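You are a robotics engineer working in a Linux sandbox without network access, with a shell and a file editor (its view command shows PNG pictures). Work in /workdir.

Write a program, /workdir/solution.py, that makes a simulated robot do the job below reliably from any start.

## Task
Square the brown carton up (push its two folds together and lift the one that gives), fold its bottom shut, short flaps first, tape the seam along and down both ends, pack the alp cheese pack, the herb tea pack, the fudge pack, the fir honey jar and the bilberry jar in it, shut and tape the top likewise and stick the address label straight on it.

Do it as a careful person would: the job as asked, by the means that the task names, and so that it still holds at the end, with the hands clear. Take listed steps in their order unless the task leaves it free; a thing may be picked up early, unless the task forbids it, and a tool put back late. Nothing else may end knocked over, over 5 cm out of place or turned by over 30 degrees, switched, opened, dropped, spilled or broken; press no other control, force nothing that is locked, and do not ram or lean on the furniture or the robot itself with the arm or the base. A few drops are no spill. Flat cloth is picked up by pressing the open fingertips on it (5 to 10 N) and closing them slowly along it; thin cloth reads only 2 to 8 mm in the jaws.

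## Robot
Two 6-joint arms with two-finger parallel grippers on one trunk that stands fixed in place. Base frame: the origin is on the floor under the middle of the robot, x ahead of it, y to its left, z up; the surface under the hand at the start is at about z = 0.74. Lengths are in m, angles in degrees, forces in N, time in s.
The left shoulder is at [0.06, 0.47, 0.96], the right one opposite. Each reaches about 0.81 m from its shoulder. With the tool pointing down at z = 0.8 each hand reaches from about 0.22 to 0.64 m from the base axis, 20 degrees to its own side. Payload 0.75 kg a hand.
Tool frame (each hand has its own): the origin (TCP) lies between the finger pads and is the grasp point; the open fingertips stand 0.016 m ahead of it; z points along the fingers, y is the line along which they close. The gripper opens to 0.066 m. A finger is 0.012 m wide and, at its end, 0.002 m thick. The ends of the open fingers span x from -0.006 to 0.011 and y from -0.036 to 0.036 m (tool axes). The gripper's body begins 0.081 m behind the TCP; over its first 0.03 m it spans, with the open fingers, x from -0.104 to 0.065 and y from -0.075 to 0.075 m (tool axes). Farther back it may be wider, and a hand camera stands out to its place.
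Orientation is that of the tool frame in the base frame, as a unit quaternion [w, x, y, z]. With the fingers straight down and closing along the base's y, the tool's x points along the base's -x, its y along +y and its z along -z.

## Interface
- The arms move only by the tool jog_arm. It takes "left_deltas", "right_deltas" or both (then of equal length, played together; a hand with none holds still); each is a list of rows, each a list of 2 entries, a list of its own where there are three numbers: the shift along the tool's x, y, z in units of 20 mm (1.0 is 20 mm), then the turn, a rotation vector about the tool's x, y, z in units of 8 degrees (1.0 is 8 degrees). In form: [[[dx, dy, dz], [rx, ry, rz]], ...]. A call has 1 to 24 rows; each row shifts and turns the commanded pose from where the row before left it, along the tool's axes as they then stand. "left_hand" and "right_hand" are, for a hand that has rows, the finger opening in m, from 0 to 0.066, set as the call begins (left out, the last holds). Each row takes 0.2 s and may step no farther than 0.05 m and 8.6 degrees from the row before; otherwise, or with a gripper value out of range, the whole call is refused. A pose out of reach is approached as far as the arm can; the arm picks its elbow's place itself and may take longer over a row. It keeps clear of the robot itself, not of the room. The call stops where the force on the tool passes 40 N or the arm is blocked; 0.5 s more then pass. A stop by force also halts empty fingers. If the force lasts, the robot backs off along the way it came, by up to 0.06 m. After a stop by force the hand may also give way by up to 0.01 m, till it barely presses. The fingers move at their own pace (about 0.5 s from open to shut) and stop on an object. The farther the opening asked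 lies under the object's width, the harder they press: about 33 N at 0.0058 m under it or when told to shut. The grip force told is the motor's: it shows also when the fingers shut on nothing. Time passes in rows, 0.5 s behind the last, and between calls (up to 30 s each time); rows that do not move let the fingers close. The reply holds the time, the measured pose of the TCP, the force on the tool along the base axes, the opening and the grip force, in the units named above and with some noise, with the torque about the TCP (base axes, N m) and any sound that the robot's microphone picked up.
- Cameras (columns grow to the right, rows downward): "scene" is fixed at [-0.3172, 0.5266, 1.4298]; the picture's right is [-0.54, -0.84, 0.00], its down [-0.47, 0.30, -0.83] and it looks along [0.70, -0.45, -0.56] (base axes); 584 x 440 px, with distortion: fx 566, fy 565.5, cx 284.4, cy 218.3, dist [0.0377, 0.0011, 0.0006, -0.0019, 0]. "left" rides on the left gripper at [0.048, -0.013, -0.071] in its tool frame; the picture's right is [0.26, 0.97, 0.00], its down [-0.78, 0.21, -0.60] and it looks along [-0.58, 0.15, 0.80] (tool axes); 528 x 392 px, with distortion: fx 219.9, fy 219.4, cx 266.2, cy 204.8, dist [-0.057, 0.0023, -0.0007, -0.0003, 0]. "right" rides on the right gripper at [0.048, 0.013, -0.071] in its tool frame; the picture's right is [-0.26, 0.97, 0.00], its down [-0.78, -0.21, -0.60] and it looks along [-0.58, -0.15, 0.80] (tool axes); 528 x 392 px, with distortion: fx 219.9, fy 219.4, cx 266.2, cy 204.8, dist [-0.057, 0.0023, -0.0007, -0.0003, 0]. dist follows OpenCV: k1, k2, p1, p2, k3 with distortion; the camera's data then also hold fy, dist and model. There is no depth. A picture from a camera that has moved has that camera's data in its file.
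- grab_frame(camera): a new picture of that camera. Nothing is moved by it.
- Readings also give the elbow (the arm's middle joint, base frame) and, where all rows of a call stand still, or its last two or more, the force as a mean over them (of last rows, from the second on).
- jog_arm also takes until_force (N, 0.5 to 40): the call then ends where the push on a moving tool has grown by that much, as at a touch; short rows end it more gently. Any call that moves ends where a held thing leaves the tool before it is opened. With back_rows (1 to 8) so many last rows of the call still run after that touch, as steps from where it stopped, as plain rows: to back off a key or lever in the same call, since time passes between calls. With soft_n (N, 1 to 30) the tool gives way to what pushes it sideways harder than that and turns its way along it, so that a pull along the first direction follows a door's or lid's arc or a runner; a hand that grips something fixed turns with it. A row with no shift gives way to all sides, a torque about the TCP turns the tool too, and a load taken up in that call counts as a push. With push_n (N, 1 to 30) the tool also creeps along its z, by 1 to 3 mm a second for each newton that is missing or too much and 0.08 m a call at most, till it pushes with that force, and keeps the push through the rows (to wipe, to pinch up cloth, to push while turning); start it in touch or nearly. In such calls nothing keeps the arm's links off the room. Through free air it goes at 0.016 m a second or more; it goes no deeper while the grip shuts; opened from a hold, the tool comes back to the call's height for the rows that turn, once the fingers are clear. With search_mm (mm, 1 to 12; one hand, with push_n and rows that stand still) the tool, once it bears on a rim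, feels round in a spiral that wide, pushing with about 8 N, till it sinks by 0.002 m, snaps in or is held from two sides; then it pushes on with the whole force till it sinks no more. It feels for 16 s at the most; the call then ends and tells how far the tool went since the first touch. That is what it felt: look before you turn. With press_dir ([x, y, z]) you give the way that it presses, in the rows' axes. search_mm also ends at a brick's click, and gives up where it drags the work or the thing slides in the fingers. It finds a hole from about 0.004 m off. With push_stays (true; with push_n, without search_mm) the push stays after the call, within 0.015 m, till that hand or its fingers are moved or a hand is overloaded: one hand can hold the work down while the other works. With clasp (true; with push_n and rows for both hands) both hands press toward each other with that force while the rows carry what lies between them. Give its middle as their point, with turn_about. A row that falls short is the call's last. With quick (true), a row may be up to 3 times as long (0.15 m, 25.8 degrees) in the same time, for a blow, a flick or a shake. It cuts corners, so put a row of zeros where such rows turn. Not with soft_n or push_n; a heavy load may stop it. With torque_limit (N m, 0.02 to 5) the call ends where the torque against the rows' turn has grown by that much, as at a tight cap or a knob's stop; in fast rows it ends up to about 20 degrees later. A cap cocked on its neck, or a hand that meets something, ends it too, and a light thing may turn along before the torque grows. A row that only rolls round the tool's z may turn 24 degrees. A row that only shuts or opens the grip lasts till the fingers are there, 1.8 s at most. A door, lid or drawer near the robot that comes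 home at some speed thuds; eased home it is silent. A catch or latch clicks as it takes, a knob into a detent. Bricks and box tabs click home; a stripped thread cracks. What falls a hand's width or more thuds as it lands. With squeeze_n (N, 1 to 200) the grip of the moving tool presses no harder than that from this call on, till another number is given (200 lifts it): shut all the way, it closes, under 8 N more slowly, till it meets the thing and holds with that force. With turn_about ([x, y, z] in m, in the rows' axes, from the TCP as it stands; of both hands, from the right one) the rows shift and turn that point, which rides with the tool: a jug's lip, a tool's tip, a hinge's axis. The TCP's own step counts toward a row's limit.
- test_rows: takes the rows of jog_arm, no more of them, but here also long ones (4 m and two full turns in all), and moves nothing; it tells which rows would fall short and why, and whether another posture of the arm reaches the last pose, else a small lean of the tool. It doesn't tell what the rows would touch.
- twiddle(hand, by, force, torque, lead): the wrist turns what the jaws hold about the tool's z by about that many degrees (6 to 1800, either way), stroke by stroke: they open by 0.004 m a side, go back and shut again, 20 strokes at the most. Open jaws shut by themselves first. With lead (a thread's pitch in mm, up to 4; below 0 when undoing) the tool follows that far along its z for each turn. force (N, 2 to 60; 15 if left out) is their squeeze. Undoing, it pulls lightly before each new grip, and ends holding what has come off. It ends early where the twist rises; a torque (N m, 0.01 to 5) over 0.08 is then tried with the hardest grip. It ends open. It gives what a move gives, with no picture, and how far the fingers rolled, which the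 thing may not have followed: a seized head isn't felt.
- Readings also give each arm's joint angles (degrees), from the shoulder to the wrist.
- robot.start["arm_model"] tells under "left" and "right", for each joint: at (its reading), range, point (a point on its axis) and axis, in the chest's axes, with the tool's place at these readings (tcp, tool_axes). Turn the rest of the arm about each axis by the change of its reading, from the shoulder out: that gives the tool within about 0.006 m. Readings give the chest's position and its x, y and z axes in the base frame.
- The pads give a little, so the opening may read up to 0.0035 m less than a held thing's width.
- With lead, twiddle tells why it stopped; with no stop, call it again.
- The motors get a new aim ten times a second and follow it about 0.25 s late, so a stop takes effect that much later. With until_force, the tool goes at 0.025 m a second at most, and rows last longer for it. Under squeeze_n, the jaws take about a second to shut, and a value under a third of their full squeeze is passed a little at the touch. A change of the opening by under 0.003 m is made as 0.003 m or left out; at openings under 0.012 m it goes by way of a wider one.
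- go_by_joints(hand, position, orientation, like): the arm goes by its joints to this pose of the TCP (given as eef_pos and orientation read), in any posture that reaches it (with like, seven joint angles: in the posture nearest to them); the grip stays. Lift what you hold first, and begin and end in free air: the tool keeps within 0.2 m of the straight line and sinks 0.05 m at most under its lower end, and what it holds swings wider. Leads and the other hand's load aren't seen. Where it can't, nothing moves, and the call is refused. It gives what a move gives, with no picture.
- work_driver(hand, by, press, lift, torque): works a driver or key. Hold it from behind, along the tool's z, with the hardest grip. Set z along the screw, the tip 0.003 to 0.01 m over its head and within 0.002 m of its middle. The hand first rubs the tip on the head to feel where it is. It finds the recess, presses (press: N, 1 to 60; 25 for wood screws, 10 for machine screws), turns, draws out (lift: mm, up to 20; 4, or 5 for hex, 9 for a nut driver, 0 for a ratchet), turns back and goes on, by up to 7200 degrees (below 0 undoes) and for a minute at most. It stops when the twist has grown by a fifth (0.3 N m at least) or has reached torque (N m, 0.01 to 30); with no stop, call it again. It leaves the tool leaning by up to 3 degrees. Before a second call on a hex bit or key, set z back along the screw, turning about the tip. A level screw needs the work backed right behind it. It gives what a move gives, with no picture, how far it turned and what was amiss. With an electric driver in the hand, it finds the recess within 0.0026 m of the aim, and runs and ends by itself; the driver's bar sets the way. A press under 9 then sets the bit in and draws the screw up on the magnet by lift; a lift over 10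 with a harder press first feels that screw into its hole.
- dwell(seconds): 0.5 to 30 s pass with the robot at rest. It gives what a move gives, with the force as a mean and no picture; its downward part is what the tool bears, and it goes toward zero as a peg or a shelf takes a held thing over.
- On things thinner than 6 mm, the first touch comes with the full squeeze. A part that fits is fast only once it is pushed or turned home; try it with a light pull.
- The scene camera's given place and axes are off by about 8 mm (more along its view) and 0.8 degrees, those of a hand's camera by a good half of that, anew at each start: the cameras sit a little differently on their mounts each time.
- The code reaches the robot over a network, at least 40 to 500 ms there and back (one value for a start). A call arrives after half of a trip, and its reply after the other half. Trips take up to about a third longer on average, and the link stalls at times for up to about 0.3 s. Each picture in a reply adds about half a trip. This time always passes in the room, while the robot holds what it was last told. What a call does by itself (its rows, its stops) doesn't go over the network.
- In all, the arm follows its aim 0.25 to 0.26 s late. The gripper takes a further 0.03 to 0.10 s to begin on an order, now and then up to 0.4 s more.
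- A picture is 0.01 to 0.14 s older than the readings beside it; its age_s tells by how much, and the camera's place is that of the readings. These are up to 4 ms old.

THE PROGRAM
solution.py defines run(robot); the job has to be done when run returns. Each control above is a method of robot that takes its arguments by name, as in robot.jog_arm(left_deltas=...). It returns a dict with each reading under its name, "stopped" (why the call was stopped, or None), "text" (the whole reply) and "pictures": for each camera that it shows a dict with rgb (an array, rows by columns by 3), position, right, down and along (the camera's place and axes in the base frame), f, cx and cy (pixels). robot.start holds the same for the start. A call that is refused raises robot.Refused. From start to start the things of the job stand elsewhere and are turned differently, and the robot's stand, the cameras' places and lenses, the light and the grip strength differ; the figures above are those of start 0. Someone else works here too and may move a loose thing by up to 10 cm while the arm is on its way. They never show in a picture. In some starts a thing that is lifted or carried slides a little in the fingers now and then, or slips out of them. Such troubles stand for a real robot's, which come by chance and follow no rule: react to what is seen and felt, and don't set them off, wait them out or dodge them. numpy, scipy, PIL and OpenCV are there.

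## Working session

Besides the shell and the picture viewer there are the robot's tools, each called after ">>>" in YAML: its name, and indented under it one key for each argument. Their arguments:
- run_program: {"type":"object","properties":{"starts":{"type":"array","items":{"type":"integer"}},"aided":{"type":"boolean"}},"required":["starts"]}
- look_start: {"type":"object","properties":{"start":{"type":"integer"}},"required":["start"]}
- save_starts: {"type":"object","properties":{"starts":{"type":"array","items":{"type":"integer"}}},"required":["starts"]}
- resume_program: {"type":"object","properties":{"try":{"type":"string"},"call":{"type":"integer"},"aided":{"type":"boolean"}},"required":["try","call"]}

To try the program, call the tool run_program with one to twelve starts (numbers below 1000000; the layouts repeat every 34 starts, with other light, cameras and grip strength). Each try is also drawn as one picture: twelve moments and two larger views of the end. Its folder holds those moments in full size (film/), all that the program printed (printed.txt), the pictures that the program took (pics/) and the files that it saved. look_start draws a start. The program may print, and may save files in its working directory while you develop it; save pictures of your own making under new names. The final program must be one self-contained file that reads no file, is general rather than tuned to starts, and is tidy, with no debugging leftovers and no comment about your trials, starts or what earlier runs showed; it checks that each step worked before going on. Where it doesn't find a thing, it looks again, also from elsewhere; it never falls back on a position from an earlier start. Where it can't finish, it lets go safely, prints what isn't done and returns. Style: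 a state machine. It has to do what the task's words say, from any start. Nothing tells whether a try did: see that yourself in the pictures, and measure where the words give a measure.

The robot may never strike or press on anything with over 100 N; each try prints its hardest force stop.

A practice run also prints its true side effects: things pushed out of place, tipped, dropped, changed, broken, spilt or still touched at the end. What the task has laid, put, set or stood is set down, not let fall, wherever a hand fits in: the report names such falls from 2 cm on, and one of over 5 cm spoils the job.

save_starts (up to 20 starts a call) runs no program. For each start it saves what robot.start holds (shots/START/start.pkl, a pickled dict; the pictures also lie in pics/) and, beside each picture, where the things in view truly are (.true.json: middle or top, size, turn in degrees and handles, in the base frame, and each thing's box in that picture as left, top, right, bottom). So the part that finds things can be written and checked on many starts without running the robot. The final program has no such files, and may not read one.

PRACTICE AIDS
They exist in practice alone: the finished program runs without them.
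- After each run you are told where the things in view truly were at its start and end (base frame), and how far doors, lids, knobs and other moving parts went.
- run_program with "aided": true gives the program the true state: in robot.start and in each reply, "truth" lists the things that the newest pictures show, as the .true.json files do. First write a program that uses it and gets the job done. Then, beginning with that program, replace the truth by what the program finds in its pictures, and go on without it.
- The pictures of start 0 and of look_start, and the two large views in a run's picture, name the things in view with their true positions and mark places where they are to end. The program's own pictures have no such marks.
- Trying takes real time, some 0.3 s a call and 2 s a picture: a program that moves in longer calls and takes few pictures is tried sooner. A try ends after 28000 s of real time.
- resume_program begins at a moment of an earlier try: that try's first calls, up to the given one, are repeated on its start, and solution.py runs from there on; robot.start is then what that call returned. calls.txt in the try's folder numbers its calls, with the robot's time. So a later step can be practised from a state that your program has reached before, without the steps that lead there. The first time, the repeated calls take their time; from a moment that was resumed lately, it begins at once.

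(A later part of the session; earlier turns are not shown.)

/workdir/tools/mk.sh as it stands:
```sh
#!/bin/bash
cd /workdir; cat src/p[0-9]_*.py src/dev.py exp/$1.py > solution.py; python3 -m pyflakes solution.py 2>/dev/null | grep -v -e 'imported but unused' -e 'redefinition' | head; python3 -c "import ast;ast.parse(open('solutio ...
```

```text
truly, at the start (base frame, m): alp cheese pack middle [0.582, 0.325, 0.761], turned -116.0 degrees; brown carton inside top [0.398, -0.016, 0.828], turned -98.0 degrees; herb tea pack middle [0.454, 0.194, 0.762], turned 124.0 degrees; fudge pack middle [0.653, 0.135, 0.756], turned -7.0 degrees; fir honey jar middle [0.434, 0.41, 0.764], turned -169.0 degrees; bilberry jar middle [0.4, 0.32, 0.764], turned -57.0 degrees; address label middle [0.563, -0.563, 0.815], turned -80.0 degrees; brown carton back bottom flap middle [0.326, -0.178, 0.752], turned to 0.0 degrees (shut 90.0, open 0.0); brown carton front bottom flap middle [0.349, -0.01, 0.742], turned to 0.0 degrees (shut 90.0, open 0.0); brown carton left bottom flap middle [0.358, 0.025, 0.749], turned to 0.0 degrees (shut 90.0, open 0.0); brown carton back wall middle [0.424, -0.192, 0.752], turned to 178.0 degrees (shut 90.0, open 0.0); brown carton right bottom flap middle [0.325, -0.213, 0.745], turned to -0.0 degrees (shut 90.0, open 0.0); brown carton left wall middle [0.452, 0.012, 0.749], turned to 2.0 degrees (shut 90.0, open 0.0); brown carton right wall middle [0.419, -0.227, 0.745], turned to 2.0 degrees (shut 90.0, open 0.0); brown carton back top flap middle [0.522, -0.205, 0.752], turned to 0.0 degrees (shut 90.0, open 0.0); brown carton front top flap middle [0.545, -0.037, 0.742], turned to 0.0 degrees (shut 90.0, open 0.0)
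truly, at the end (base frame, m): brown carton middle [0.447, -0.023, 0.742], turned -98.0 degrees; alp cheese pack middle [0.582, 0.325, 0.761], turned -116.0 degrees; brown carton inside top [0.398, -0.016, 0.828], turned -98.0 degrees; herb tea pack middle [0.454, 0.194, 0.762], turned 124.0 degrees; fudge pack middle [0.653, 0.135, 0.756], turned -7.0 degrees; fir honey jar middle [0.434, 0.41, 0.764], turned -169.0 degrees; bilberry jar middle [0.4, 0.32, 0.764], turned -57.0 degrees; address label middle [0.563, -0.563, 0.815], turned -80.0 degrees; red tape gun middle [0.492, -0.394, 0.769], turned -7.0 degrees; brown carton back top flap middle [0.522, -0.205, 0.752], turned to 0.0 degrees (shut 90.0, open 0.0); brown carton right wall middle [0.419, -0.227, 0.745], turned to 2.0 degrees (shut 90.0, open 0.0); brown carton back wall middle [0.424, -0.192, 0.752], turned to 178.0 degrees (shut 90.0, open 0.0); label feeder middle [0.589, -0.559, 0.777], turned -80.0 degrees; brown carton right bottom flap middle [0.325, -0.213, 0.745], turned to -0.0 degrees (shut 90.0, open 0.0); brown carton back bottom flap middle [0.326, -0.178, 0.752], turned to 0.0 degrees (shut 90.0, open 0.0); leaflet middle [0.79, -0.129, 0.873], turned -87.0 degrees
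truly, parts that move: brown carton back bottom flap turns from 90 (shut) to 0 (open) degrees: 0 at the start, 0 to 0 on the way, 0 at the end; brown carton front bottom flap turns from 90 (shut) to 0 (open) degrees: 0 at the start, 0 to 0 on the way, 0 at the end; brown carton left bottom flap turns from 90 (shut) to 0 (open) degrees: 0 at the start, 0 to 0 on the way, 0 at the end; brown carton back wall turns from 90 (shut) to 0 (open) degrees: 178 at the start, 178 to 178 on the way, 178 at the end; brown carton right bottom flap turns from 90 (shut) to 0 (open) degrees: -0 at the start, -0 to -0 on the way, -0 at the end; brown carton left wall turns from 90 (shut) to 0 (open) degrees: 2 at the start, 2 to 2 on the way, 2 at the end; brown carton right wall turns from 90 (shut) to 0 (open) degrees: 2 at the start, 2 to 2 on the way, 2 at the end; brown carton back top flap turns from 90 (shut) to 0 (open) degrees: 0 at the start, 0 to 0 on the way, 0 at the end

start 203: the program ran to its end; ended at 72 s after 40 calls; force stops 0; side effects: none; picture: runs/104_start203/film.png
truly, at the start (base frame, m): brown carton middle [0.397, 0.096, 0.742], turned -115.0 degrees; alp cheese pack middle [0.239, 0.306, 0.761], turned 168.0 degrees; brown carton inside top [0.352, 0.117, 0.828], turned -115.0 degrees; herb tea pack middle [0.356, 0.356, 0.762], turned -75.0 degrees; fudge pack middle [0.318, 0.494, 0.756], turned 28.0 degrees; fir honey jar middle [0.508, 0.38, 0.764], turned 174.0 degrees; bilberry jar middle [0.458, 0.291, 0.764], turned 101.0 degrees; address label middle [0.316, -0.457, 0.815], turned -94.0 degrees; brown carton back bottom flap middle [0.235, -0.016, 0.752], turned to 0.0 degrees (shut 90.0, open 0.0); brown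 carton back wall middle [0.325, -0.058, 0.752], turned to 178.0 degrees (shut 90.0, open 0.0); brown carton front bottom flap middle [0.307, 0.138, 0.742], turned to 0.0 degrees (shut 90.0, open 0.0); brown carton left bottom flap middle [0.325, 0.168, 0.749], turned to 0.0 degrees (shut 90.0, open 0.0); brown carton left wall middle [0.411, 0.128, 0.749], turned to 2.0 degrees (shut 90.0, open 0.0); brown carton back top flap middle [0.414, -0.1, 0.752], turned to 0.0 degrees (shut 90.0, open 0.0); brown carton front top flap middle [0.486, 0.054, 0.742], turned to 0.0 degrees (shut 90.0, open 0.0); brown carton left top flap middle [0.497, 0.087, 0.749], turned to 0.0 degrees (shut 90.0, open 0.0)
truly, at the end (base frame, m): brown carton middle [0.397, 0.096, 0.742], turned -115.0 degrees; alp cheese pack middle [0.239, 0.306, 0.761], turned 168.0 degrees; brown carton inside top [0.352, 0.117, 0.828], turned -115.0 degrees; herb tea pack middle [0.356, 0.356, 0.762], turned -75.0 degrees; fudge pack middle [0.318, 0.494, 0.756], turned 28.0 degrees; fir honey jar middle [0.508, 0.38, 0.764], turned 174.0 degrees; bilberry jar middle [0.458, 0.291, 0.764], turned 101.0 degrees; address label middle [0.316, -0.457, 0.815], turned -94.0 degrees; red tape gun middle [0.441, -0.288, 0.769], turned 2.0 degrees; label feeder middle [0.342, -0.458, 0.777], turned -94.0 degrees; brown carton left wall middle [0.411, 0.128, 0.749], turned to 2.0 degrees (shut 90.0, open 0.0); brown carton right top flap middle [0.396, -0.13, 0.745], turned to -0.0 degrees (shut 90.0, open 0.0); brown carton left bottom flap middle [0.325, 0.168, 0.749], turned to 0.0 degrees (shut 90.0, open 0.0); brown carton back top flap middle [0.414, -0.1, 0.752], turned to 0.0 degrees (shut 90.0,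 open 0.0); brown carton left top flap middle [0.497, 0.087, 0.749], turned to 0.0 degrees (shut 90.0, open 0.0); brown carton front bottom flap middle [0.307, 0.138, 0.742], turned to 0.0 degrees (shut 90.0, open 0.0)
truly, parts that move: brown carton back bottom flap turns from 90 (shut) to 0 (open) degrees: 0 at the start, 0 to 0 on the way, 0 at the end; brown carton back wall turns from 90 (shut) to 0 (open) degrees: 178 at the start, 178 to 178 on the way, 178 at the end; brown carton front bottom flap turns from 90 (shut) to 0 (open) degrees: 0 at the start, 0 to 0 on the way, 0 at the end; brown carton left bottom flap turns from 90 (shut) to 0 (open) degrees: 0 at the start, 0 to 0 on the way, 0 at the end; brown carton left wall turns from 90 (shut) to 0 (open) degrees: 2 at the start, 2 to 2 on the way, 2 at the end; brown carton back top flap turns from 90 (shut) to 0 (open) degrees: 0 at the start, 0 to 0 on the way, 0 at the end; brown carton front top flap turns from 90 (shut) to 0 (open) degrees: 0 at the start, 0 to 0 on the way, 0 at the end; brown carton left top flap turns from 90 (shut) to 0 (open) degrees: 0 at the start, 0 to 0 on the way, 0 at the end

start 204: the program ran to its end; ended at 62 s after 41 calls; force stops 0; side effects: none; picture: runs/104_start204/film.png
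truly, at the start (base frame, m): brown carton middle [0.387, -0.003, 0.742], turned -63.0 degrees; alp cheese pack middle [0.303, 0.24, 0.761], turned -24.0 degrees; brown carton inside top [0.342, -0.026, 0.828], turned -63.0 degrees; herb tea pack middle [0.356, 0.435, 0.762], turned -78.0 degrees; fudge pack middle [0.427, 0.233, 0.756], turned 44.0 degrees; fir honey jar middle [0.523, 0.209, 0.764], turned 104.0 degrees; bilberry jar middle [0.3, 0.335, 0.764], turned -164.0 degrees; address label middle [0.483, -0.588, 0.815], turned -68.0 degrees; brown carton left bottom flap middle [0.286, -0.016, 0.749], turned to 0.0 degrees (shut 90.0, open 0.0); brown carton front bottom flap middle [0.299, -0.049, 0.742], turned to 0.0 degrees (shut 90.0, open 0.0); brown carton left wall middle [0.37, 0.028, 0.749], turned to 2.0 degrees (shut 90.0, open 0.0); brown carton back bottom flap middle [0.376, -0.2, 0.752], turned to 0.0 degrees (shut 90.0, open 0.0); brown carton left top flap middle [0.455, 0.071, 0.749], turned to 0.0 degrees (shut 90.0, open 0.0); brown carton back wall middle [0.464, -0.154, 0.752], turned to 178.0 degrees (shut 90.0, open 0.0); brown carton front top flap middle [0.474, 0.042, 0.742], turned to 0.0 degrees (shut 90.0, open 0.0); brown carton back top flap middle [0.552, -0.109, 0.752], turned to 0.0 degrees (shut 90.0, open 0.0)
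truly, at the end (base frame, m): brown carton middle [0.387, -0.003, 0.742], turned -63.0 degrees; alp cheese pack middle [0.303, 0.24, 0.761], turned -24.0 degrees; brown carton inside top [0.342, -0.026, 0.828], turned -63.0 degrees; herb tea pack middle [0.356, 0.435, 0.762], turned -78.0 degrees; fudge pack middle [0.427, 0.233, 0.756], turned 44.0 degrees; fir honey jar middle [0.523, 0.209, 0.764], turned 104.0 degrees; bilberry jar middle [0.3, 0.335, 0.764], turned -164.0 degrees; address label middle [0.483, -0.588, 0.815], turned -68.0 degrees; red tape gun middle [0.49, -0.364, 0.769], turned 1.0 degrees; brown carton right bottom flap middle [0.396, -0.229, 0.745], turned to -0.0 degrees (shut 90.0, open 0.0); label feeder middle [0.507, -0.578, 0.777], turned -68.0 degrees; brown carton right wall middle [0.48, -0.186, 0.745], turned to 2.0 degrees (shut 90.0, open 0.0); brown carton back bottom flap middle [0.376, -0.2, 0.752], turned to 0.0 degrees (shut 90.0, open 0.0); brown carton back wall middle [0.464, -0.154, 0.752], turned to 178.0 degrees (shut 90.0, open 0.0); brown carton right top flap middle [0.565, -0.142, 0.745], turned to -0.0 degrees (shut 90.0, open 0.0); brown carton back top flap middle [0.552, -0.109, 0.752], turned to 0.0 degrees (shut 90.0, open 0.0)
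truly, parts that move: brown carton left bottom flap turns from 90 (shut) to 0 (open) degrees: 0 at the start, 0 to 0 on the way, 0 at the end; brown carton front bottom flap turns from 90 (shut) to 0 (open) degrees: 0 at the start, 0 to 0 on the way, 0 at the end; brown carton left wall turns from 90 (shut) to 0 (open) degrees: 2 at the start, 2 to 2 on the way, 2 at the end; brown carton back bottom flap turns from 90 (shut) to 0 (open) degrees: 0 at the start, 0 to 0 on the way, 0 at the end; brown carton left top flap turns from 90 (shut) to 0 (open) degrees: 0 at the start, 0 to 0 on the way, 0 at the end; brown carton back wall turns from 90 (shut) to 0 (open) degrees: 178 at the start, 178 to 178 on the way, 178 at the end; brown carton front top flap turns from 90 (shut) to 0 (open) degrees: 0 at the start, 0 to 0 on the way, 0 at the end; brown carton back top flap turns from 90 (shut) to 0 (open) degrees: 0 at the start, 0 to 0 on the way, 0 at the end
```

```bash
cd /workdir && ls runs/104_start180/ && tail -n 12 runs/104_start180/printed.txt | cut -c1-220; echo; tail -n 3 solution.py; ls -la solution.py; for f in runs/104_start180/*.py; do tail -n 2 $f; done; grep -n "def drive" -A28 src/dev.py
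```

```text
calls.txt
extra.pkl
film
film.png
log.pkl
pics
printed.txt
shots.pkl
snap_0.pkl
solution.py
[0 0s] survey
EXC TypeError("find() got an unexpected keyword argument 'least'") [('drive', 3021), ('step', 2889), ('survey', 1304)]
calls 40 real 60s cpu 6s
                                                                                                                                                                                                                            

    if not t: return 'unseen'
    return f"{((within(C,vec(*t[0]['centre']))-TOP*Z)*1000).round()} yaw {wrap(t[0].get('yaw',0)+90-azimuth(C[:3,0]),180):.0f} tilt {t[0].get('tilt')} {t[0].get('foot_top_z')}"
def main(robot): drive(robot)
-rw-r--r-- 1 agent agent 165047 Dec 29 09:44 solution.py
    return f"{((within(C,vec(*t[0]['centre']))-TOP*Z)*1000).round()} yaw {wrap(t[0].get('yaw',0)+90-azimuth(C[:3,0]),180):.0f} tilt {t[0].get('tilt')} {t[0].get('foot_top_z')}"
def main(robot): drive(robot)
62:def drive(robot,resume=None,until='done',state=None,fix=None):
63-    if resume:
64-        robot.n=resume[1]; job=Load(open(f'/workdir/runs/{resume[0]}/snap_{resume[1]}.pkl','rb')).load(); BODY[:]=[job.body]
65-        for a in job.arms:
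66-            for k,v in Arm(a.name).__dict__.items(): a.__dict__.setdefault(k,v)
67-        if not hasattr(job,'fields'):
68-            st=pickle.load(open(f"/workdir/shots/{int(resume[0].split('start')[1])%34}/start.pkl",'rb')); b=Body.__new__(Body); b.left,b.right=b.arms=Arm('left'),Arm('right'); b.sounds=[]; b.note(st)
69-            job.fields={a:View(Camera(a.name,c),st['pictures'][a.name],[c],[OPEN]) for a,c in zip(job.arms,b.arms)}
70-        if state: job.state=state
71-        if fix: fix(job)
72-    else: job=Job(robot)
73-    for v in job.fields.values(): v.rgb=v.brightness=v.roughness=None
74-    try:
75-        while job.state not in(until,'done'):
76-            Dump(open(f'snap_{robot.n}.pkl','wb')).dump(job); say(job.state); job.step()
77-        Dump(open(f'snap_{robot.n}.pkl','wb')).dump(job); say('end')
78-    finally:
79-        pickle.dump(dict(fits=FITS,offsets=[a.offsets for a in job.arms],cams=[(c.correction,c.table_colour) for c in job.cameras.values()]),open('extra.pkl','wb'))
80-    return job
81-def true_carton(job):
82-    T={t['name'][13:]:t for t in TAP[0].fresh or [] if t['name'].startswith('brown carton')}
83-    V={'back bottom flap':(-.056,0,.08675),'front bottom flap':(-.056,0,-.08675),'back top flap':(.056,0,.08675),'front top flap':(.056,0,-.08675),
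84-       'left bottom flap':(-.052,.12175,0),'right bottom flap':(-.052,-.12175,0),'left top flap':(.052,.12175,0),'right top flap':(.052,-.12175,0)}
85-    P={'':(0,0,-.08675),'back wall':(0,0,.08675),'left wall':(0,.12175,0),'right wall':(0,-.12175,0)}
86-    a=[(V[k],T[k]['pivot']) for k in V if k in T]+[(P[k],T[k]['centre']) for k in P if k in T]
87-    if len(a)<3: return None
88-    m=np.array([x[0] for x in a]); w=np.array([x[1] for x in a]); R=Rotation.align_vectors(w-w.mean(0),m-m.mean(0))[0].as_matrix(); c=w.mean(0)-R@m.mean(0)
89-    x=R[:,1]*np.sign(R[:,1]@job.carton.frame[:3,0]); z=R[:,0]*np.sign(R[:,0]@job.carton.frame[:3,2])
90-    return pose(c,np.column_stack([x,np.cross(z,x),z]))
```

```bash
cd /workdir && grep -c EXC runs/104_*/printed.txt | tr '\n' ' '; grep -n "def find\b\|def find(" src/*.py; grep -n "least=" src/*.py; cat src/p4_cell.py
```

```text
runs/104_start180/printed.txt:1 runs/104_start182/printed.txt:1 runs/104_start194/printed.txt:1 runs/104_start195/printed.txt:1 runs/104_start196/printed.txt:1 runs/104_start197/printed.txt:1 runs/104_start198/printed.txt:1 runs/104_start199/printed.txt:1 runs/104_start200/printed.txt:1 runs/104_start201/printed.txt:1 runs/104_start203/printed.txt:1 runs/104_start204/printed.txt:1 src/dev.py:57:def find(s,views,*a):
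src/p3_things.py:184:    def find(self, views, region, hiders=(), least=0.55):
src/p3_things.py:184:    def find(self, views, region, hiders=(), least=0.55):
src/p4_cell.py:167:            if not thing.find(views, free & (arm.mirror * (GRID[..., 1] - self.flat[1]) < 0), least=0.9):


# ---------------------------------------------------------------- the workplace

# Joint angles from which either hand's camera looks over its half of the table.
SURVEY = vec((90, 14, 128, -104, 63, -80), (81, -3, 118, -69, 50, -117), (73, 2, 128, -50, 52, 11),
             (70, 0, 114, -16, 56, 21), (15, 0, 106, 6, 97, 0), (11, 2, 107, -22, 80, -89),
             (25, 38, 62, 15, 105, -79), (38, 29, 54, 31, 87, 115), (14, 25, 84, 57, 78, 101),
             (8, 25, 107, 83, 65, 94), (0, 19, 83, 33, 86, 72))
UNSEEN = [Block.spanning((-1, -1, 0), (1, 1, 0.85)), Block.spanning((0.57, -0.35, 0), (1, 0.35, 0.95)),
          Block.spanning((0.63, -0.35, 0), (1, 0.35, 1.07))]
RESTING = vec(15, -15, 110, 0, 85, 15)


class Cell:
    """The robot and what it knows about the things on its table."""

    def __init__(self, robot):
        self.robot = robot
        self.body = Body(robot)
        self.left, self.right = self.arms = self.body.arms
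        self.cameras = {name: Camera(name, arm) for name, arm in
                        (("left", self.left), ("right", self.right), ("scene", None))}
        self.fields = {arm: View(self.cameras[arm.name], robot.start["pictures"][arm.name], [arm], [OPEN]) for arm in self.arms}
        self.goods, self.gun, self.label = goods(), tape_gun(), address_label()
        self.loose = []             # the things that stand on the table
        self.fixed = UNSEEN
        self.edge = self.table = self.flat = self.carton = None
        self.attempt = 0            # how often the step in hand has failed
        self.held = None            # the tape gun's frame in that of the right hand, while that holds it

    def blocks(self, *but, carton=True):
        """What the arms have to keep clear of."""
        things = [block for thing in self.loose if thing not in but for block in thing.blocks]
        if carton and self.carton:
            things += self.carton.blocks
        elif carton and self.flat is not None:
            things.append(Block.spanning((-0.142, -0.205, 0), (0.142, 0.205, 0.013), on_table(*self.flat)))
        return self.fixed + things

    def hiders(self, sought=None):
        """What may stand between a camera and a thing, or else the carton."""
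        shapes = [placed(thing.frame, cuboid(thing.low, thing.high) if thing is self.label else thing.shape)
                  for thing in self.loose if thing is not sought]
        if self.held is not None and sought is not self.gun:
            shapes.append(placed(self.right.where @ self.held, GUN))
        if sought and self.carton:
            shapes.append(self.carton.shape)
        return np.concatenate(shapes) if shapes else ()

    def travel(self, goals, gaps=None):
        self.body.travel(goals, self.blocks(), gaps)

    def snap(self, *names):
        gaps = [self.body.opening(arm) for arm in self.arms]
        return [View(self.cameras[name], self.robot.grab_frame(camera=name)["pictures"][name], self.arms, gaps)
                for name in names]

    def rate(self, arm, ways, blocks, gap=None, touching=True, other=None):
        """For ways (lists of tool poses): a cost that grows as reach or room run short, and their joint angles."""
        ways = np.asarray(ways)
        q, margins = arm.joints(ways.reshape(-1, 4, 4))
        q, margins = q.reshape(len(ways), -1, 6), margins.reshape(len(ways), -1).min(1)
        swing = np.abs(np.diff(q, axis=1, prepend=q[:, :1])).max((1, 2))
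        fine = (margins > 0) & (swing < 60)
        room = np.full(len(ways), -1.0)
        if fine.any():
            room[fine] = arm.clearance(q[fine].reshape(-1, 6), blocks, other, gap, touching).reshape(fine.sum(), -1).min(1)
        costs = np.maximum(1 - margins / 12, 0) ** 2 + 2 * np.maximum(1 - room / 0.016, 0) ** 2
        for posture in arm.shunned:
            costs += 2 * np.maximum(1 - np.linalg.norm((q - posture) * JOINT_LEVER, axis=-1).min(1) / 0.08, 0)
        return np.where(fine & (room > -0.004), costs, np.inf), q

    def ranked(self, arm, way, options, blocks, dislike=lambda *option: 0, **conditions):
        """The options for which the arm can follow way(*option), the easiest first: cost, option, joint angles."""
        options = list(options)
        rated = zip(*self.rate(arm, [way(*option) for option in options], blocks, **conditions), options) if options else []
        ways = [(cost + dislike(*option) + 0.3 * np.linalg.norm((q[0] - arm.aim) * JOINT_LEVER), option, q)
                for cost, q, option in rated if np.isfinite(cost)]
        ways = sorted((entry for entry in ways if np.isfinite(entry[0])), key=lambda entry: entry[0])
        if not ways:
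            raise NoWay(f"the {arm.name} arm has no way to get there")
        return ways

    def choose(self, *arguments, **conditions):
        return self.ranked(*arguments, **conditions)[0][1]

    def choose_pair(self, lefts, rights, gaps, dislike=lambda left, right: 0):
        """Of the ranked options of both arms, the easiest two with which they keep clear of each other."""
        pairs = sorted(((a[0] + b[0] + dislike(a[1], b[1]), a, b) for a in lefts[:150] for b in rights[:300]),
                       key=lambda pair: pair[0])
        best, least = None, np.inf
        for cost, left, right in pairs[:4000]:
            if cost > least:
                break
            apart = self.left.apart(left[2], self.right.balls(right[2], gaps[1]), gaps[0]).min()
            cost += 3 * max(1 - apart / 0.03, 0) ** 2
            if apart > 0.005 and cost < least:
                best, least = {self.left: left[1], self.right: right[1]}, cost
        if not best:
            raise Trouble("the hands would be in each other's way")
        say(best.values(), round(least, 2))
        return best

    def vantage(self, arm, point, distance, azimuths, elevations=(40, 50, 60), other=None, sights=()):
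        """A tool pose from which the hand's camera sees a point, and as many further sights as it can."""
        field = self.fields[arm]

        def way(toward, elevation, roll, farther, nod):
            ray = -cos(elevation) * heading(toward) - sin(elevation) * Z
            sight = axes_from(vec(-nod, -0.26 * nod * arm.mirror, 0.97), Y)
            axes = axes_from(ray, heading(toward + 90)) @ spin(Z, roll) @ sight.T
            return [pose(point - distance * farther * ray - axes @ field.mount[:3, 3], axes)]

        def dislike(*option):
            shown = field.shows(within(way(*option)[0] @ field.mount, np.vstack([point, *sights])))
            return option[3] / 2 + 4 * np.mean(~shown)

        options = itertools.product(azimuths, elevations, range(0, 360, 45), (1, 1.2), (0.25, 0.42) if len(sights) else (0.25,))
        return way(*self.choose(arm, way, options, self.blocks(), dislike, gap=OPEN, touching=False, other=other))[0]

    def look(self, point, distance, azimuths, **options):
        """Pictures of a point from the scene camera and from the hands given, each from one of its azimuths."""
        goals, other = {}, None
        for arm in self.arms:
            if arm not in azimuths:
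                other = arm.balls(arm.aim)
        for arm, choices in azimuths.items():
            goals[arm] = self.vantage(arm, point, distance, choices, other=other, **options)
            other = arm.balls(arm.joints(goals[arm])[0], OPEN)
        self.travel(goals, {arm: OPEN for arm in goals})
        return self.snap(*(arm.name for arm in goals), "scene")

    def look_round(self, point, distance=0.33, **options):
        """Pictures of a point from either side. After trouble they are taken from elsewhere."""
        sides = vec(*((60, 80, 100, 120, 140), (110, 125, 140), (50, 65, 80, 95), (70, 90, 110, 130))[self.attempt])
        return self.look(point, distance + 0.012 * self.attempt,
                         {arm: -arm.mirror * sides for arm in self.arms if not len(arm.load)}, **options)

    def free_cells(self, thing, blocks, margin):
        """Where on the table a thing may be. The tape gun's place is that of its nose, which may lie close to anything."""
        free = self.table.copy()
        for block in blocks * (thing is not self.gun):
            free &= block.distance(GRID + (TABLE + 0.007) * Z) > margin
        return free

    def survey(self):
        """Looks over the whole table, learns the errors of arms and cameras, and finds everything."""
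        views = []
        for k, q in enumerate(SURVEY + (0, 1, -1, 2)[self.attempt] * vec(4, 0, 0, 0, 0, 20)):
            self.travel({arm: q for arm in self.arms}, {arm: OPEN for arm in self.arms})
            views += self.snap("left", "right", *["scene"] * (k % 3 == 1))
        for camera in self.cameras.values():
            balance(camera, views)
        *guess, score = spot(views, "card", "card", FLAT, range(-50, 51, 5), 0.03)
        result = calibrate(views, list(self.cameras.values()), guess)
        if score < 0.3 or result.support < 0.4:
            raise Trouble("the flat carton was not found")
        for arm in self.arms:
            arm.aim = arm.read + arm.offsets
        self.flat, (self.edge, self.table) = result.values[:3], table_top(views)
        leaflet = leaflet_block(views, self.flat[0] + 0.1)
        self.loose, doubtful = [], []
        for thing in self.goods[::-1] + [self.gun, self.label]:
            arm = self.left if thing in self.goods else self.right
            free = self.free_cells(thing, [leaflet] + self.blocks()[len(self.fixed):], 0.012)
            if not thing.find(views, free & (arm.mirror * (GRID[..., 1] - self.flat[1]) < 0), least=0.9):
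                if not thing.find(views, free):
                    raise Trouble(f"the {thing.name} was not found")
                doubtful.append((thing, arm))
            self.loose.append(thing)
        self.fixed = [leaflet]
        for thing, arm in doubtful:
            self.find_thing(thing, arm)

    def find_lying(self):
        """Finds the carton as it lies on one of its walls, flat or opened by any angle."""
        centre = self.carton.frame[:3, 3] if self.carton else on_table(*self.flat)[:3, 3]
        views, best = self.look_round(centre, 0.36), 0.5
        for shear in ([self.carton.shear] if self.carton else []) + [0, 6, 20, 45, 70]:
            if shear:
                guess = Carton(lying((*centre[:2], self.flat[2]), shear), shear).sought(views)
                carton, result = guess.found(views, self.hiders(), 0.015, 6, 8, 1)
                carton, result = carton.found(views, self.hiders(), 0.008, 3, 4, 1)
                carton, flat = carton if carton.shear > 8 else None, flat_of(carton)
            else:
                *guess, _ = spot(views, "card", "card", FLAT, self.flat[2] + np.arange(-40, 41, 5), 0.03, near(centre, 0.25))
                result = fit(views, lambda values: placed(on_table(*values), FLAT), "card", guess, (0.02, 0.02, 5), 0.025,
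                             hiders=self.hiders())
                carton, flat = None, result.values
                say('flat', flat, round(result.support, 2))
            if result.support > best:
                best, self.carton, self.flat = result.support, carton, flat
            if best > 0.75:
                break
        if best == 0.5:
            raise Trouble("the carton was not found")

    def find_carton(self, views, shift=0.015, turn=6, shear=3, flaps=3, uppers=()):
        """Brings what is known of the opened carton up to date, given how far it may be off and how its flaps may stand."""
        guesses = [replace(self.carton, upper=upper) for upper in uppers] or [self.carton]
        fits = [guess.found(views, self.hiders(), shift, turn, shear, flaps) for guess in guesses]
        for wide in True, False:
            carton, result = max(fits, key=lambda pair: pair[1].support)
            if result.support < 0.75:
                fits.append((self.carton.sought(views) if wide else carton).found(views, self.hiders(), 0.015, 6, shear, flaps))
        carton, result = max(fits, key=lambda pair: pair[1].support)
        if result.support < 0.52:
            raise Trouble("the carton does not show where it should be")
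        self.carton = carton

    def likeliest(self, guesses):
        """Of some named guesses at how the carton stands, the one that a fresh look bears out best."""
        views = self.look_round(vec(*self.carton.frame[:2, 3], TABLE + 0.1), 0.4)
        fits = [(name, *guess.sought(views).found(views, self.hiders(), 0.015, 6, 8, 5)) for name, guess in guesses]
        name, carton, result = max(fits, key=lambda entry: entry[2].support)
        if result.support < 0.55:
            raise Trouble("the carton does not stand or lie in a way that can be worked with")
        return name, carton

    def inspect(self, shift=0.012, flaps=6, uppers=()):
        """Looks at the standing carton from both sides."""
        views = self.look_round(self.carton.frame[:3, 3] + 0.04 * Z, sights=self.carton.rims)
        self.find_carton(views, shift, 400 * shift, 4, flaps, uppers)
        return views

    def measure_flaps(self, *flaps):
        """Looks at the standing carton and seeks some of its flaps, which may have come to rest at any angle."""
        views = self.inspect(0.02, (5, 8, 5, 8))
        for flap in flaps:
            self.carton.upper[flap] = self.carton.flap_angle(views, flap, np.arange(-64, 75 if flap % 2 else 110, 3))
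        say('flaps', self.carton.upper)
        self.find_carton(views, 0.005, 2, 2, (0, 8, 0, 8))

    def confirm(self, name, shape, colour, thing=None):
        """Checks, from where the hands are, that a thing still is where it was seen."""
        result = fit(self.snap("left", "right", "scene"), lambda values: placed(pose((*values, 0)), shape), colour,
                     (0, 0), (0.003, 0.003), 0.012, hiders=self.hiders(thing))
        say('confirm', name, result.values, round(result.support, 2), result.marks)
        if result.marks > 20 and result.support < 0.3 - 0.08 * self.attempt:
            raise Trouble(f"the {name} has been moved")

    def look_at(self, centre, arm, distance, twice=False):
        """Pictures of a point from steeply above, and if wanted from one side as well."""
        toward = azimuth(arm.shoulder - centre)
        views = self.look(centre, distance, {arm: toward + vec(-40, 0, 40)}, elevations=(65, 80))
        if twice:
            with suppress(NoWay):
                views += self.look(centre, distance, {arm: toward + vec(-100, 100)})[:1]
        return views

    def cells_round(self, thing, radius):
        """Where a thing may be, near the place at which it was last seen."""
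        blocks = self.blocks(thing, carton=False) + (self.carton.blocks[:1] if self.carton else [])
        return self.free_cells(thing, blocks, 0) & near(thing.place, radius)

    def find_thing(self, thing, arm, distance=0.22):
        """Takes a close look at a thing. If it doesn't show plainly, wider ones follow, and then the hand's half of the table."""
        def shows(views, radius, least):
            return thing.find(views, self.cells_round(thing, radius), self.hiders(thing), least)

        def shows_closely():
            return shows(self.look_at(thing.centre, arm, distance)[:1], 0.02, 0.95)

        if shows_closely():
            return
        views, last = [], thing.place
        half = [vec(x, -arm.mirror * y, TABLE) for x, y in ((0.35, 0.2), (0.35, 0.45), (0.55, 0.45), (0.55, 0.2))]
        for points, farther, radius, least in ([thing.centre], 1.5, 0.14, 0.8), ([thing.centre], 1.7, 0.3, 0.8), (half, 1.6, 2, 0.55):
            for point in points:
                with suppress(NoWay):
                    views += self.look_at(point, arm, (distance + 0.01 * self.attempt) * farther, twice=len(points) == 1)
            if views and shows(views, radius, least):
                if np.linalg.norm((thing.place - last)[:2]) > 0.02:
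                    shows_closely()
                return
        raise Trouble(f"the {thing.name} was not found")

    def lies_toppled(self, jar):
        """Looks whether a jar lies on its side."""
        views = self.look_at(jar.centre, self.left, 0.33, twice=True)
        return (jar.find_toppled(views, self.cells_round(jar, 0.14 + 0.04 * self.attempt), self.hiders(jar))
                and jar.find_toppled(views + self.look_at(jar.centre, self.left, 0.22)[:1], self.cells_round(jar, 0.03),
                                     self.hiders(jar)))

    def confirm_carton(self):
        self.confirm("carton", self.carton.shape if self.carton else placed(on_table(*self.flat), FLAT), "card")

    def confirm_thing(self, thing):
        self.confirm(thing.name, placed(thing.frame, thing.shape), thing.outline, thing)

    def approach(self, goals, gaps, backs, check=None, step=0.015):
        """Travels to points short of the goals by the given shifts, makes a last check, then goes straight in."""
        def short_of(arm):
            poses = [shifted(goals[arm], share * backs[arm]) for share in (1, 0.75, 0.5)]
            return next((hand for hand in poses if arm.joints(hand)[1] > -2), poses[0])

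        self.travel({arm: short_of(arm) for arm in goals}, gaps)
        if check:
            check()
        self.body.trim(*goals, tolerance=0.003)
        self.body.move({arm: [shifted(goal, short * unit(backs[arm])) for short in (0.012, 0.006, 0.002, 0)]
                        for arm, goal in goals.items()}, step=step)
```

```bash
cd /workdir && cat src/p3_things.py
```

```text
# ---------------------------------------------------------------- the things

HALF_LENGTH, HALF_WIDTH, FLAP, BOARD = 0.12175, 0.08675, 0.086, 0.0035
HINGES = vec(0.052, 0.056, 0.052, 0.056)        # from the middle of the walls: end, side, end, side
END, SIDE, TOP = HALF_LENGTH + BOARD / 2, HALF_WIDTH + BOARD / 2, HINGES[1] + BOARD     # the outside, once it is shut


def panels(starts, ends, upper, lower):
    """The outer faces of four walls, anticlockwise round z, then of their upper and their lower flaps."""
    along = ends - starts
    outward = np.cross(unit(along), Z)
    faces = [(starts + BOARD / 2 * outward - HINGES[:, None] * Z, along, 2 * HINGES[:, None] * Z)]
    for up, angles in (Z, upper[:, None]), (-Z, lower[:, None]):
        normal = cos(angles) * outward + sin(angles) * up
        faces.append((starts + 0.003 * unit(along) + HINGES[:, None] * up + BOARD / 2 * normal,
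                      along - 0.006 * unit(along), FLAP * (cos(angles) * up - sin(angles) * outward)))
    return np.concatenate([np.stack(face, 1) for face in faces])


@dataclass
class Carton:
    """The opened carton. Its frame lies in the middle of the walls, with x along the seam and z out of one end.

    The flaps at that end, folded in by the angles in upper, are those at +x, +y, -x and -y.
    """
    frame: np.ndarray
    shear: float = 90.0
    upper: np.ndarray = field(default_factory=lambda: np.zeros(4))
    lower: np.ndarray = field(default_factory=lambda: np.zeros(4))

    @property
    def corners(self):
        return vec((1,), (1,), (-1,), (-1,)) * HALF_LENGTH * X + vec((-1,), (1,), (1,), (-1,)) * HALF_WIDTH * heading(self.shear)

    @property
    def shape(self):
        return placed(self.frame, panels(self.corners, np.roll(self.corners, -1, 0), self.upper, self.lower))

    @property
    def rims(self):
        """Points along the free edges of the upper flaps."""
        return np.concatenate(vec((1, 0, 1), (1, 0.5, 1), (1, 1, 1)) @ self.shape[4:8])

    @property
    def blocks(self):
        half = vec(HALF_LENGTH + HALF_WIDTH * abs(cos(self.shear)), HALF_WIDTH, HINGES[1]) + BOARD / 2
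        return [Block(self.frame, half)] + self.panel_blocks[4:]

    @property
    def panel_blocks(self):
        return [Block(pose(corner + (a + b) / 2, axes_from(np.cross(a, b), b)),
                      vec(np.linalg.norm(a), np.linalg.norm(b), BOARD) / 2) for corner, a, b in self.shape]

    def outward(self, flap):
        return self.frame[:3, :3] @ heading(90 * flap)

    def normal(self, flap, angle):
        """Straight out of the outer face of one of the upper flaps, when that is folded by an angle."""
        return cos(angle) * self.outward(flap) + sin(angle) * self.frame[:3, 2]

    def on_flap(self, flap, angle, radius, along=0.0, off=0.0):
        """A point over a flap's middle plane: radius from its crease, along the crease (x or y) and off the plane."""
        hinge = heading(90 * flap) * (HALF_LENGTH, HALF_WIDTH, 0) + HINGES[flap] * Z + along * (X if flap % 2 else Y)
        return carry(self.frame, hinge) + radius * self.normal(flap, angle + 90) + off * self.normal(flap, angle)

    def sought(self, views):
        """The carton shifted and turned to where its outline best shows in some views."""
        patch = vec(*itertools.product(*[np.arange(-2, 3) * 0.016] * 2, [0]))
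        best, most = self, -np.inf
        for x, y, turn in itertools.product((-0.08, 0, 0.08), (-0.08, 0, 0.08), range(-40, 41, 8)):
            frame = pose(self.frame[:3, 3] + (x, y, 0), spin(Z, turn) @ self.frame[:3, :3])
            scores = outline_score(views, "card", replace(self, frame=frame).shape, patch)
            if scores.max() > most:
                best, most = replace(self, frame=shifted(frame, patch[scores.argmax()])), scores.max()
        return best

    def flap_angle(self, views, flap, angles):
        """Of some angles, the one at which an upper flap shows best. In doubt it stays where it is thought to be."""
        def score(angle):
            shape = replace(self, upper=np.where(np.arange(4) == flap, angle, self.upper)).shape
            return sum(face_score(view, shape, 4 + flap) for view in views) - 0.25 * min(abs(angle - self.upper[flap]), 16)

        return max(angles, key=score)

    def found(self, views, hiders, shift, turn, shear, flaps):
        """The carton as it shows in some views, given how far each of its measures may be off, and the fit."""
        def model(values):
            rise = self.frame[2, 1] * HALF_WIDTH * (sin(self.shear + values[3]) - sin(self.shear))
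            frame = pose(self.frame[:3, 3] + (*values[:2], rise), spin(Z, values[2]) @ self.frame[:3, :3])
            return Carton(frame, self.shear + values[3], self.upper + values[4:], self.lower)

        spread = np.maximum(np.r_[shift, shift, turn, shear, np.zeros(4) + flaps], 1e-4)
        result = fit(views, lambda values: model(values).shape, "card", np.zeros(8), spread,
                     max(2 * shift, 0.02), 0.008, hiders, creases=True)
        return model(result.values), result


# The carton's axes when it lies with its bottom toward the robot.
LYING = np.column_stack([-Y, Z, -X])
FOLD = 0.205                # from the middle of the flat carton to either fold
FLAT = placed(pose(axes=LYING), panels(
    vec((0.035, 0.0022, 0), (0.205, 0.0123, 0), (-0.035, 0.0118, 0), (-0.205, 0.0018, 0)),
    vec((0.205, 0.0082, 0), (-0.035, 0.0123, 0), (-0.205, 0.0058, 0), (0.035, 0.0018, 0)), np.zeros(4), np.zeros(4)))


def lying(place, shear):
    return on_table(*place) @ pose((BOARD / 2 + HALF_WIDTH * sin(shear)) * Z, LYING)


def flat_of(carton):
    """Where the lying carton would be if it were folded flat."""
    middle = carry(carton.frame, (FOLD - 0.12 - HALF_WIDTH * cos(carton.shear)) * X)
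    return vec(*middle[:2], azimuth(-carton.frame[:3, 2]))


def calibrate(views, cameras, guess):
    """Finds the flat carton, and with it the errors of the arms' readings and of the cameras' places."""
    def share(camera, values):
        first = 3 + 12 * cameras.index(camera)
        return values[first:first + 6], values[first + 6:first + 12]

    spread = [0.03, 0.03, 5]
    for camera in cameras:
        spread += [3] * 6 + [0.003] * 3 + [0.4] * 3 if camera.arm else [1e-3] * 6 + [0.006] * 3 + [0.6] * 3
    result = fit(views, lambda values: placed(on_table(*values[:3]), FLAT), "card",
                 np.r_[guess, np.zeros(12 * len(cameras))], spread, reach=0.06,
                 place=lambda view, values: view.frame(*share(view.camera, values)))
    for camera in cameras:
        offsets, camera.correction = share(camera, result.values)
        if camera.arm:
            camera.arm.offsets = offsets
    return result


TOPPLED = pose((-0.0245, 0, 0.0255), spin(Y, 90))       # a jar's frame when it lies on its side, its lid toward x


@dataclass(eq=False)
class Thing:
    """Something that stands on the table: how it looks, how big it is and where it was last seen."""
    name: str
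    colour: str
    face: np.ndarray        # the level part of it that has this colour
    shape: np.ndarray
    low: np.ndarray         # two corners of a cuboid round it
    high: np.ndarray
    yaws: range
    outline: str = "anything"
    parts: tuple = ()       # smaller cuboids that fit it better
    squeeze: float = 15.0   # how hard it may be gripped
    place: np.ndarray = None
    slipped: bool = False   # whether it has fallen from a hand, and may have come to rest in any way
    toppled: bool = False

    @property
    def is_jar(self):
        return len(self.yaws) == 1

    def frame_at(self, place):
        return on_table(*place) @ (TOPPLED if self.toppled else np.eye(4))

    @property
    def frame(self):
        return self.frame_at(self.place)

    @property
    def block(self):
        return Block.spanning(self.low, self.high, self.frame)

    @property
    def centre(self):
        return self.block.frame[:3, 3]

    @property
    def blocks(self):
        return [Block.spanning(low, high, self.frame) for low, high in self.parts] or [self.block]

    def moved(self, move):
        """The thing after a shift, and a turn about its middle."""
        swing = spin(Z, self.place[2]) - spin(Z, self.place[2] + move[2])
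        return replace(self, place=self.place + move + swing @ (self.low + self.high) / 2)

    def find(self, views, region, hiders=(), least=0.55):
        """Looks for the thing over some cells of the grid and keeps its place. Tells whether it showed well enough."""
        best = least
        for outline, share in dict.fromkeys(((self.outline, 1), (self.colour, 1), (self.outline, 0.4))):
            cells = region
            for _ in range(3):
                *guess, score = spot(views, self.colour, outline, self.face, self.yaws, 0.015, cells, share)
                if score < 0.15:
                    break
                result = fit(views, lambda values: placed(on_table(*values), self.shape), self.outline, guess,
                             (0.015, 0.015, 1e-3 if self.is_jar else 15), 0.012, 0.005, hiders, creases=True)
                if result.support + score / 2 > best:
                    best, self.place = result.support + score / 2, result.values
                if best > 1.02:
                    return True
                cells = cells & ~near(vec(*guess), 0.04)
        return best > least

    def find_toppled(self, views, region, hiders):
        """Tells whether a jar shows on its side, and keeps its place then. The lid's rim has its colour, the neck has not."""
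        def tint(frame, height):
            points = carry(frame, [0.025 * heading(angle) + height * Z for angle in range(135, 226, 9)])
            like, clear = np.concatenate([view.seen(self.colour, points) for view in views], 1)
            return like @ clear / (clear.sum() + 3)

        centre = spot(views, "anything", "anything", disc(0, 0, 0.035, 0.027), [0], 0.015, region)[:2]
        best, self.toppled = 0.88, False
        for yaw in range(0, 360, 30):
            result = fit(views, lambda values: placed(on_table(*values) @ TOPPLED, self.shape), "anything", (*centre, yaw),
                         (0.015, 0.015, 15), 0.012, 0.005, hiders, creases=True)
            frame = on_table(*result.values) @ TOPPLED
            score = result.support + tint(frame, 0.0445) - tint(frame, 0.034)
            if score > best:
                best, self.place, self.toppled = score, result.values, True
        say('toppled', self.toppled, round(best, 2), self.place)
        return self.toppled


def pack(name, colour, length, width, height):
    low, high = vec(-length / 2, -width / 2, 0), vec(length / 2, width / 2, height)
    return Thing(name, colour, plate(low, high), cuboid(low, high), low, high, range(-90, 90, 10), squeeze=5.5)


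def jar(name, colour):
    return Thing(name, colour, disc(0, 0, 0.049, 0.025), np.concatenate([cylinder(0.0255, 0.004, 0.049), disc(0, 0, 0.004, 0.0255)]),
                 vec(-0.026, -0.026, 0), vec(0.026, 0.026, 0.049), range(1))


def goods():
    return [pack("alp cheese pack", "yellow", 0.085, 0.052, 0.042), pack("herb tea pack", "green", 0.09, 0.05, 0.045),
            pack("fudge pack", "red", 0.08, 0.048, 0.032), jar("fir honey jar", "yellow"), jar("bilberry jar", "white")]


# The tape gun's frame has its origin on the side plate at the nose, z along the roller and x from the handle to the nose.
ROLL, ROLLER, ROLLER_RADIUS = vec(-0.112, 0.061, 0), vec(-0.006, 0.001, 0.029), 0.012
GUN = np.concatenate([
    cuboid((-0.294, 0.0235, 0.012), (-0.165, 0.0445, 0.046)),
    placed(pose(ROLL), cylinder(0.0545, 0.004, 0.054)), placed(pose(ROLL), disc(0, 0, 0.004, 0.0545)),
    placed(pose(ROLLER), cylinder(ROLLER_RADIUS, -0.026, 0.027)), disc(*ROLLER[:2], 0.002, ROLLER_RADIUS),
    [((-0.06, 0.075, 0.005), (0.043, -0.08, 0), (0, 0, 0.048)),                 # the tape on its way to the roller
     ((-0.186, 0.075, 0.002), (0.106, 0, 0), (0, -0.058, 0)),                   # the side plate
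     ((-0.003, 0.01, 0.002), (-0.077, 0.065, 0), (-0.1, 0, 0)),
     ((-0.186, 0.017, 0.002), (0.18, -0.02, 0), (0, 0.013, 0))]])
GUN_PARTS = (((-0.296, 0.022, 0), (-0.165, 0.047, 0.047)), ((-0.167, 0.01, 0), (-0.057, 0.095, 0.058)),
             ((-0.146, 0.005, 0), (-0.078, 0.116, 0.058)), ((-0.08, -0.015, 0), (0.015, 0.045, 0.058)))


def tape_gun():
    face = np.concatenate([plate((-0.294, 0.023), (-0.165, 0.045, 0.05)), disc(*ROLL[:2], 0.05, 0.048)])
    return Thing("tape gun", "red", face, GUN, vec(-0.296, -0.015, 0), vec(0.015, 0.117, 0.058), range(-60, 61, 4),
                 parts=GUN_PARTS)


# The label's frame has x along the label, from its free end toward the feeder's back.
FEEDER = 0.075
LABEL = plate((-0.057, -0.038), (0.057, 0.038, 0))


def address_label():
    face = placed(pose(FEEDER * Z), LABEL)
    return Thing("address label", "white", face, face, vec(-0.035, -0.062, 0), vec(0.087, 0.062, FEEDER),
                 range(-60, 61, 6), "white")


def near(point, radius):
    """The cells of the grid round a point."""
    return np.linalg.norm(GRID[..., :2] - point[:2], axis=-1) < radius


def table_top(views):
    """How far ahead the table begins, and the cells of the grid that lie on it."""
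    table, ahead, across = plan_view(views, "table", TABLE) > 0.5, GRID[:, 0, 0], GRID[0, :, 1]
    edge = np.percentile(ahead[np.argmax(table[:, table.any(0) & (np.abs(across) < 0.55)], 0)], 25)
    spanned = across[table[np.abs(ahead - edge - 0.15) < 0.15].mean(0) > 0.3]
    return edge, np.outer(ahead > edge, (across >= spanned.min()) & (across <= spanned.max()))


def leaflet_block(views, beyond):
    """The room that the leaflet takes up at the back of the table, found from the largest patch of white there."""
    white = np.uint8((plan_view(views, "white", TABLE + 0.005) > 0.5) & (GRID[..., 0] > beyond) & (np.abs(GRID[..., 1]) < 0.45))
    patches = cv2.connectedComponents(white)[1]
    largest = np.bincount(patches[white > 0], minlength=1).argmax()
    cells = GRID[cv2.morphologyEx(white * (patches == largest), cv2.MORPH_OPEN, np.ones((1, 17))) > 0]
    foot = cells[:, 0].min() if len(cells) else GRID[-1, 0, 0]
    return Block.spanning((0, -0.36, -0.1), (0.2, 0.36, 0.31), pose((foot - 0.01, 0, TABLE), spin(Y, 22)))
```

```bash
cd /workdir && sed -n 40,61p src/dev.py | cut -c1-260
```

```text
def say(*a): print(f'[{TAP[0].n} {BODY[0].reply["time"]:.0f}s]',' '.join(' '.join(map(str,a)).split()).replace('[ ','[').replace('. ',' ').replace('.]',']'))
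def wall(): return ([t['now'] for t in TAP[0].fresh if t['name'] in('brown carton left wall','brown carton right wall')]+[None])[0]
def true_box():
    T={t['name'][13:]:t for t in TAP[0].fresh or [] if t['name'].startswith('brown carton')}
    V={'back bottom flap':(-.056,0,.08675),'front bottom flap':(-.056,0,-.08675),'back top flap':(.056,0,.08675),'front top flap':(.056,0,-.08675),
       'left bottom flap':(-.052,.12175,0),'right bottom flap':(-.052,-.12175,0),'left top flap':(.052,.12175,0),'right top flap':(.052,-.12175,0)}
    a=[(V[k],T[k]['pivot']) for k in V if k in T]
    if len(a)<3: return 'unseen'
    m=np.array([x[0] for x in a]); w=np.array([x[1] for x in a]); R=Rotation.align_vectors(w-w.mean(0),m-m.mean(0))[0].as_matrix(); c=w.mean(0)-R@m.mean(0)
    ax=[t['axis'] for k,t in T.items() if k[:4] in('back','fron') and 'flap' in k]
    return f"{c} az {wrap(azimuth(vec(*ax[0]))-90,180)+90 if ax else 0:.0f} up {R[2,0]:.2f} "+' '.join(f"{k[0]}{k.split()[1][0].upper()}{t['now']:.0f}" for k,t in sorted(T.items()) if 'now' in t and abs(t['now'])>1.5)
_found=Carton.found
def found(s,views,*a):
    c,r=_found(s,views,*a); say('  box',c.frame[:3,3],f'az {wrap(azimuth(c.frame[:3,0])-90,180)+90:.0f} sh {c.shear:.0f}',c.upper.round(),f'sup {r.support:.2f}','| true',true_box())
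    FITS.append(dict(n=TAP[0].n,k=len(views),frame=c.frame,shear=c.shear,upper=c.upper.copy(),lower=c.lower,before=(s.frame,s.shear,s.upper.copy()),args=a)); return c,r
Carton.found=found; FITS=[]
_find=Thing.find
def find(s,views,*a):
    ok=_find(s,views,*a); t=TAP[0].truth.get(s.name if 'gun' not in s.name else 'red tape gun')
    if len(views)<10 or not ok: say('  thing',s.name,ok and s.place,t and (t['centre'],t.get('yaw')))
    return ok
Thing.find=find
```

```bash
cd /workdir && sed -i 's/^def find(s,views,\*a):/def find(s,views,*a,**k):/; s/ok=_find(s,views,\*a);/ok=_find(s,views,*a,**k);/' src/dev.py && sed -n 56,60p src/dev.py | cut -c1-120 && bash tools/mk.sh j && cat src/p0_base.py
```

```text
_find=Thing.find
def find(s,views,*a,**k):
    ok=_find(s,views,*a,**k); t=TAP[0].truth.get(s.name if 'gun' not in s.name else 'red tape gun')
    if len(views)<10 or not ok: say('  thing',s.name,ok and s.place,t and (t['centre'],t.get('yaw')))
    return ok
"""Sets up a carton, packs it, tapes it shut and labels it, with two arms and their cameras.

Lengths are in m, angles in degrees, forces in N. Poses are 4 x 4 matrices in the base frame.
"""
import itertools
from collections import Counter
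from contextlib import suppress
from dataclasses import dataclass, field, replace

import cv2
import numpy as np
from scipy.ndimage import map_coordinates
from scipy.spatial.transform import Rotation

X, Y, Z = np.eye(3)
TABLE = 0.74


class Trouble(Exception):
    """A step did not go as it should. then names the state to go back to, unless that is the same one."""

    def __init__(self, message, then=None):
        super().__init__(message)
        self.then = then


class NoWay(Trouble):
    """None of the ways that were thought of is within reach and clear."""


# ---------------------------------------------------------------- geometry

def vec(*values):
    return np.array(values, float)


def unit(v):
    return v / np.linalg.norm(v, axis=-1, keepdims=True)


def sin(degrees):
    return np.sin(np.radians(degrees))


def cos(degrees):
    return np.cos(np.radians(degrees))


def wrap(degrees, period=360):
    return (degrees + period / 2) % period - period / 2


def azimuth(v):
    return np.degrees(np.arctan2(v[..., 1], v[..., 0]))


def heading(degrees):
    return vec(cos(degrees), sin(degrees), 0)


def spin(axis, degrees):
    """The rotation about an axis, or one for each of several angles."""
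    return Rotation.from_rotvec(np.multiply.outer(np.radians(degrees), unit(axis))).as_matrix()


def rotation(rotation_vector):
    return Rotation.from_rotvec(rotation_vector, degrees=True).as_matrix()


def turn_between(a, b):
    """The rotation vector from pose a to pose b, in the axes of a."""
    relative = np.swapaxes(a[..., :3, :3], -1, -2) @ b[..., :3, :3]
    return Rotation.from_matrix(relative).as_rotvec(degrees=True)


def axes_from(z, y):
    """Axes with the given z, and y as near to the given one as it can be."""
    z = unit(z)
    y = unit(y - z * (y @ z))
    return np.column_stack([np.cross(y, z), y, z])


def pose(position=(0, 0, 0), axes=np.eye(3)):
    matrix = np.zeros(np.shape(axes)[:-2] + (4, 4))
    matrix[..., :3, :3], matrix[..., :3, 3], matrix[..., 3, 3] = axes, position, 1
    return matrix


def shifted(frame, shift):
    return pose(shift) @ frame


def carry(frame, points):
    """Points given in a frame, in that frame's parent."""
    return np.asarray(points, float) @ frame[:3, :3].T + frame[:3, 3]


def within(frame, points):
    """Points given in a frame's parent, in that frame."""
    return (np.asarray(points, float) - frame[:3, 3]) @ frame[:3, :3]


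def between(a, b, shares):
    """The poses at these shares of the straight way from a to b."""
    shares = np.asarray(shares, float)[:, None]
    return pose(a[:3, 3] + shares * (b[:3, 3] - a[:3, 3]), a[:3, :3] @ rotation(shares * turn_between(a, b)))


@dataclass
class Block:
    """A cuboid that the arms have to keep clear of."""
    frame: np.ndarray
    half: np.ndarray

    @classmethod
    def spanning(cls, low, high, frame=np.eye(4)):
        low, high = vec(*low), vec(*high)
        return cls(frame @ pose((low + high) / 2), (high - low) / 2)

    def distance(self, points):
        beyond = np.abs(within(self.frame, points)) - self.half
        return np.linalg.norm(np.maximum(beyond, 0), axis=-1) + np.minimum(beyond.max(-1), 0)
```

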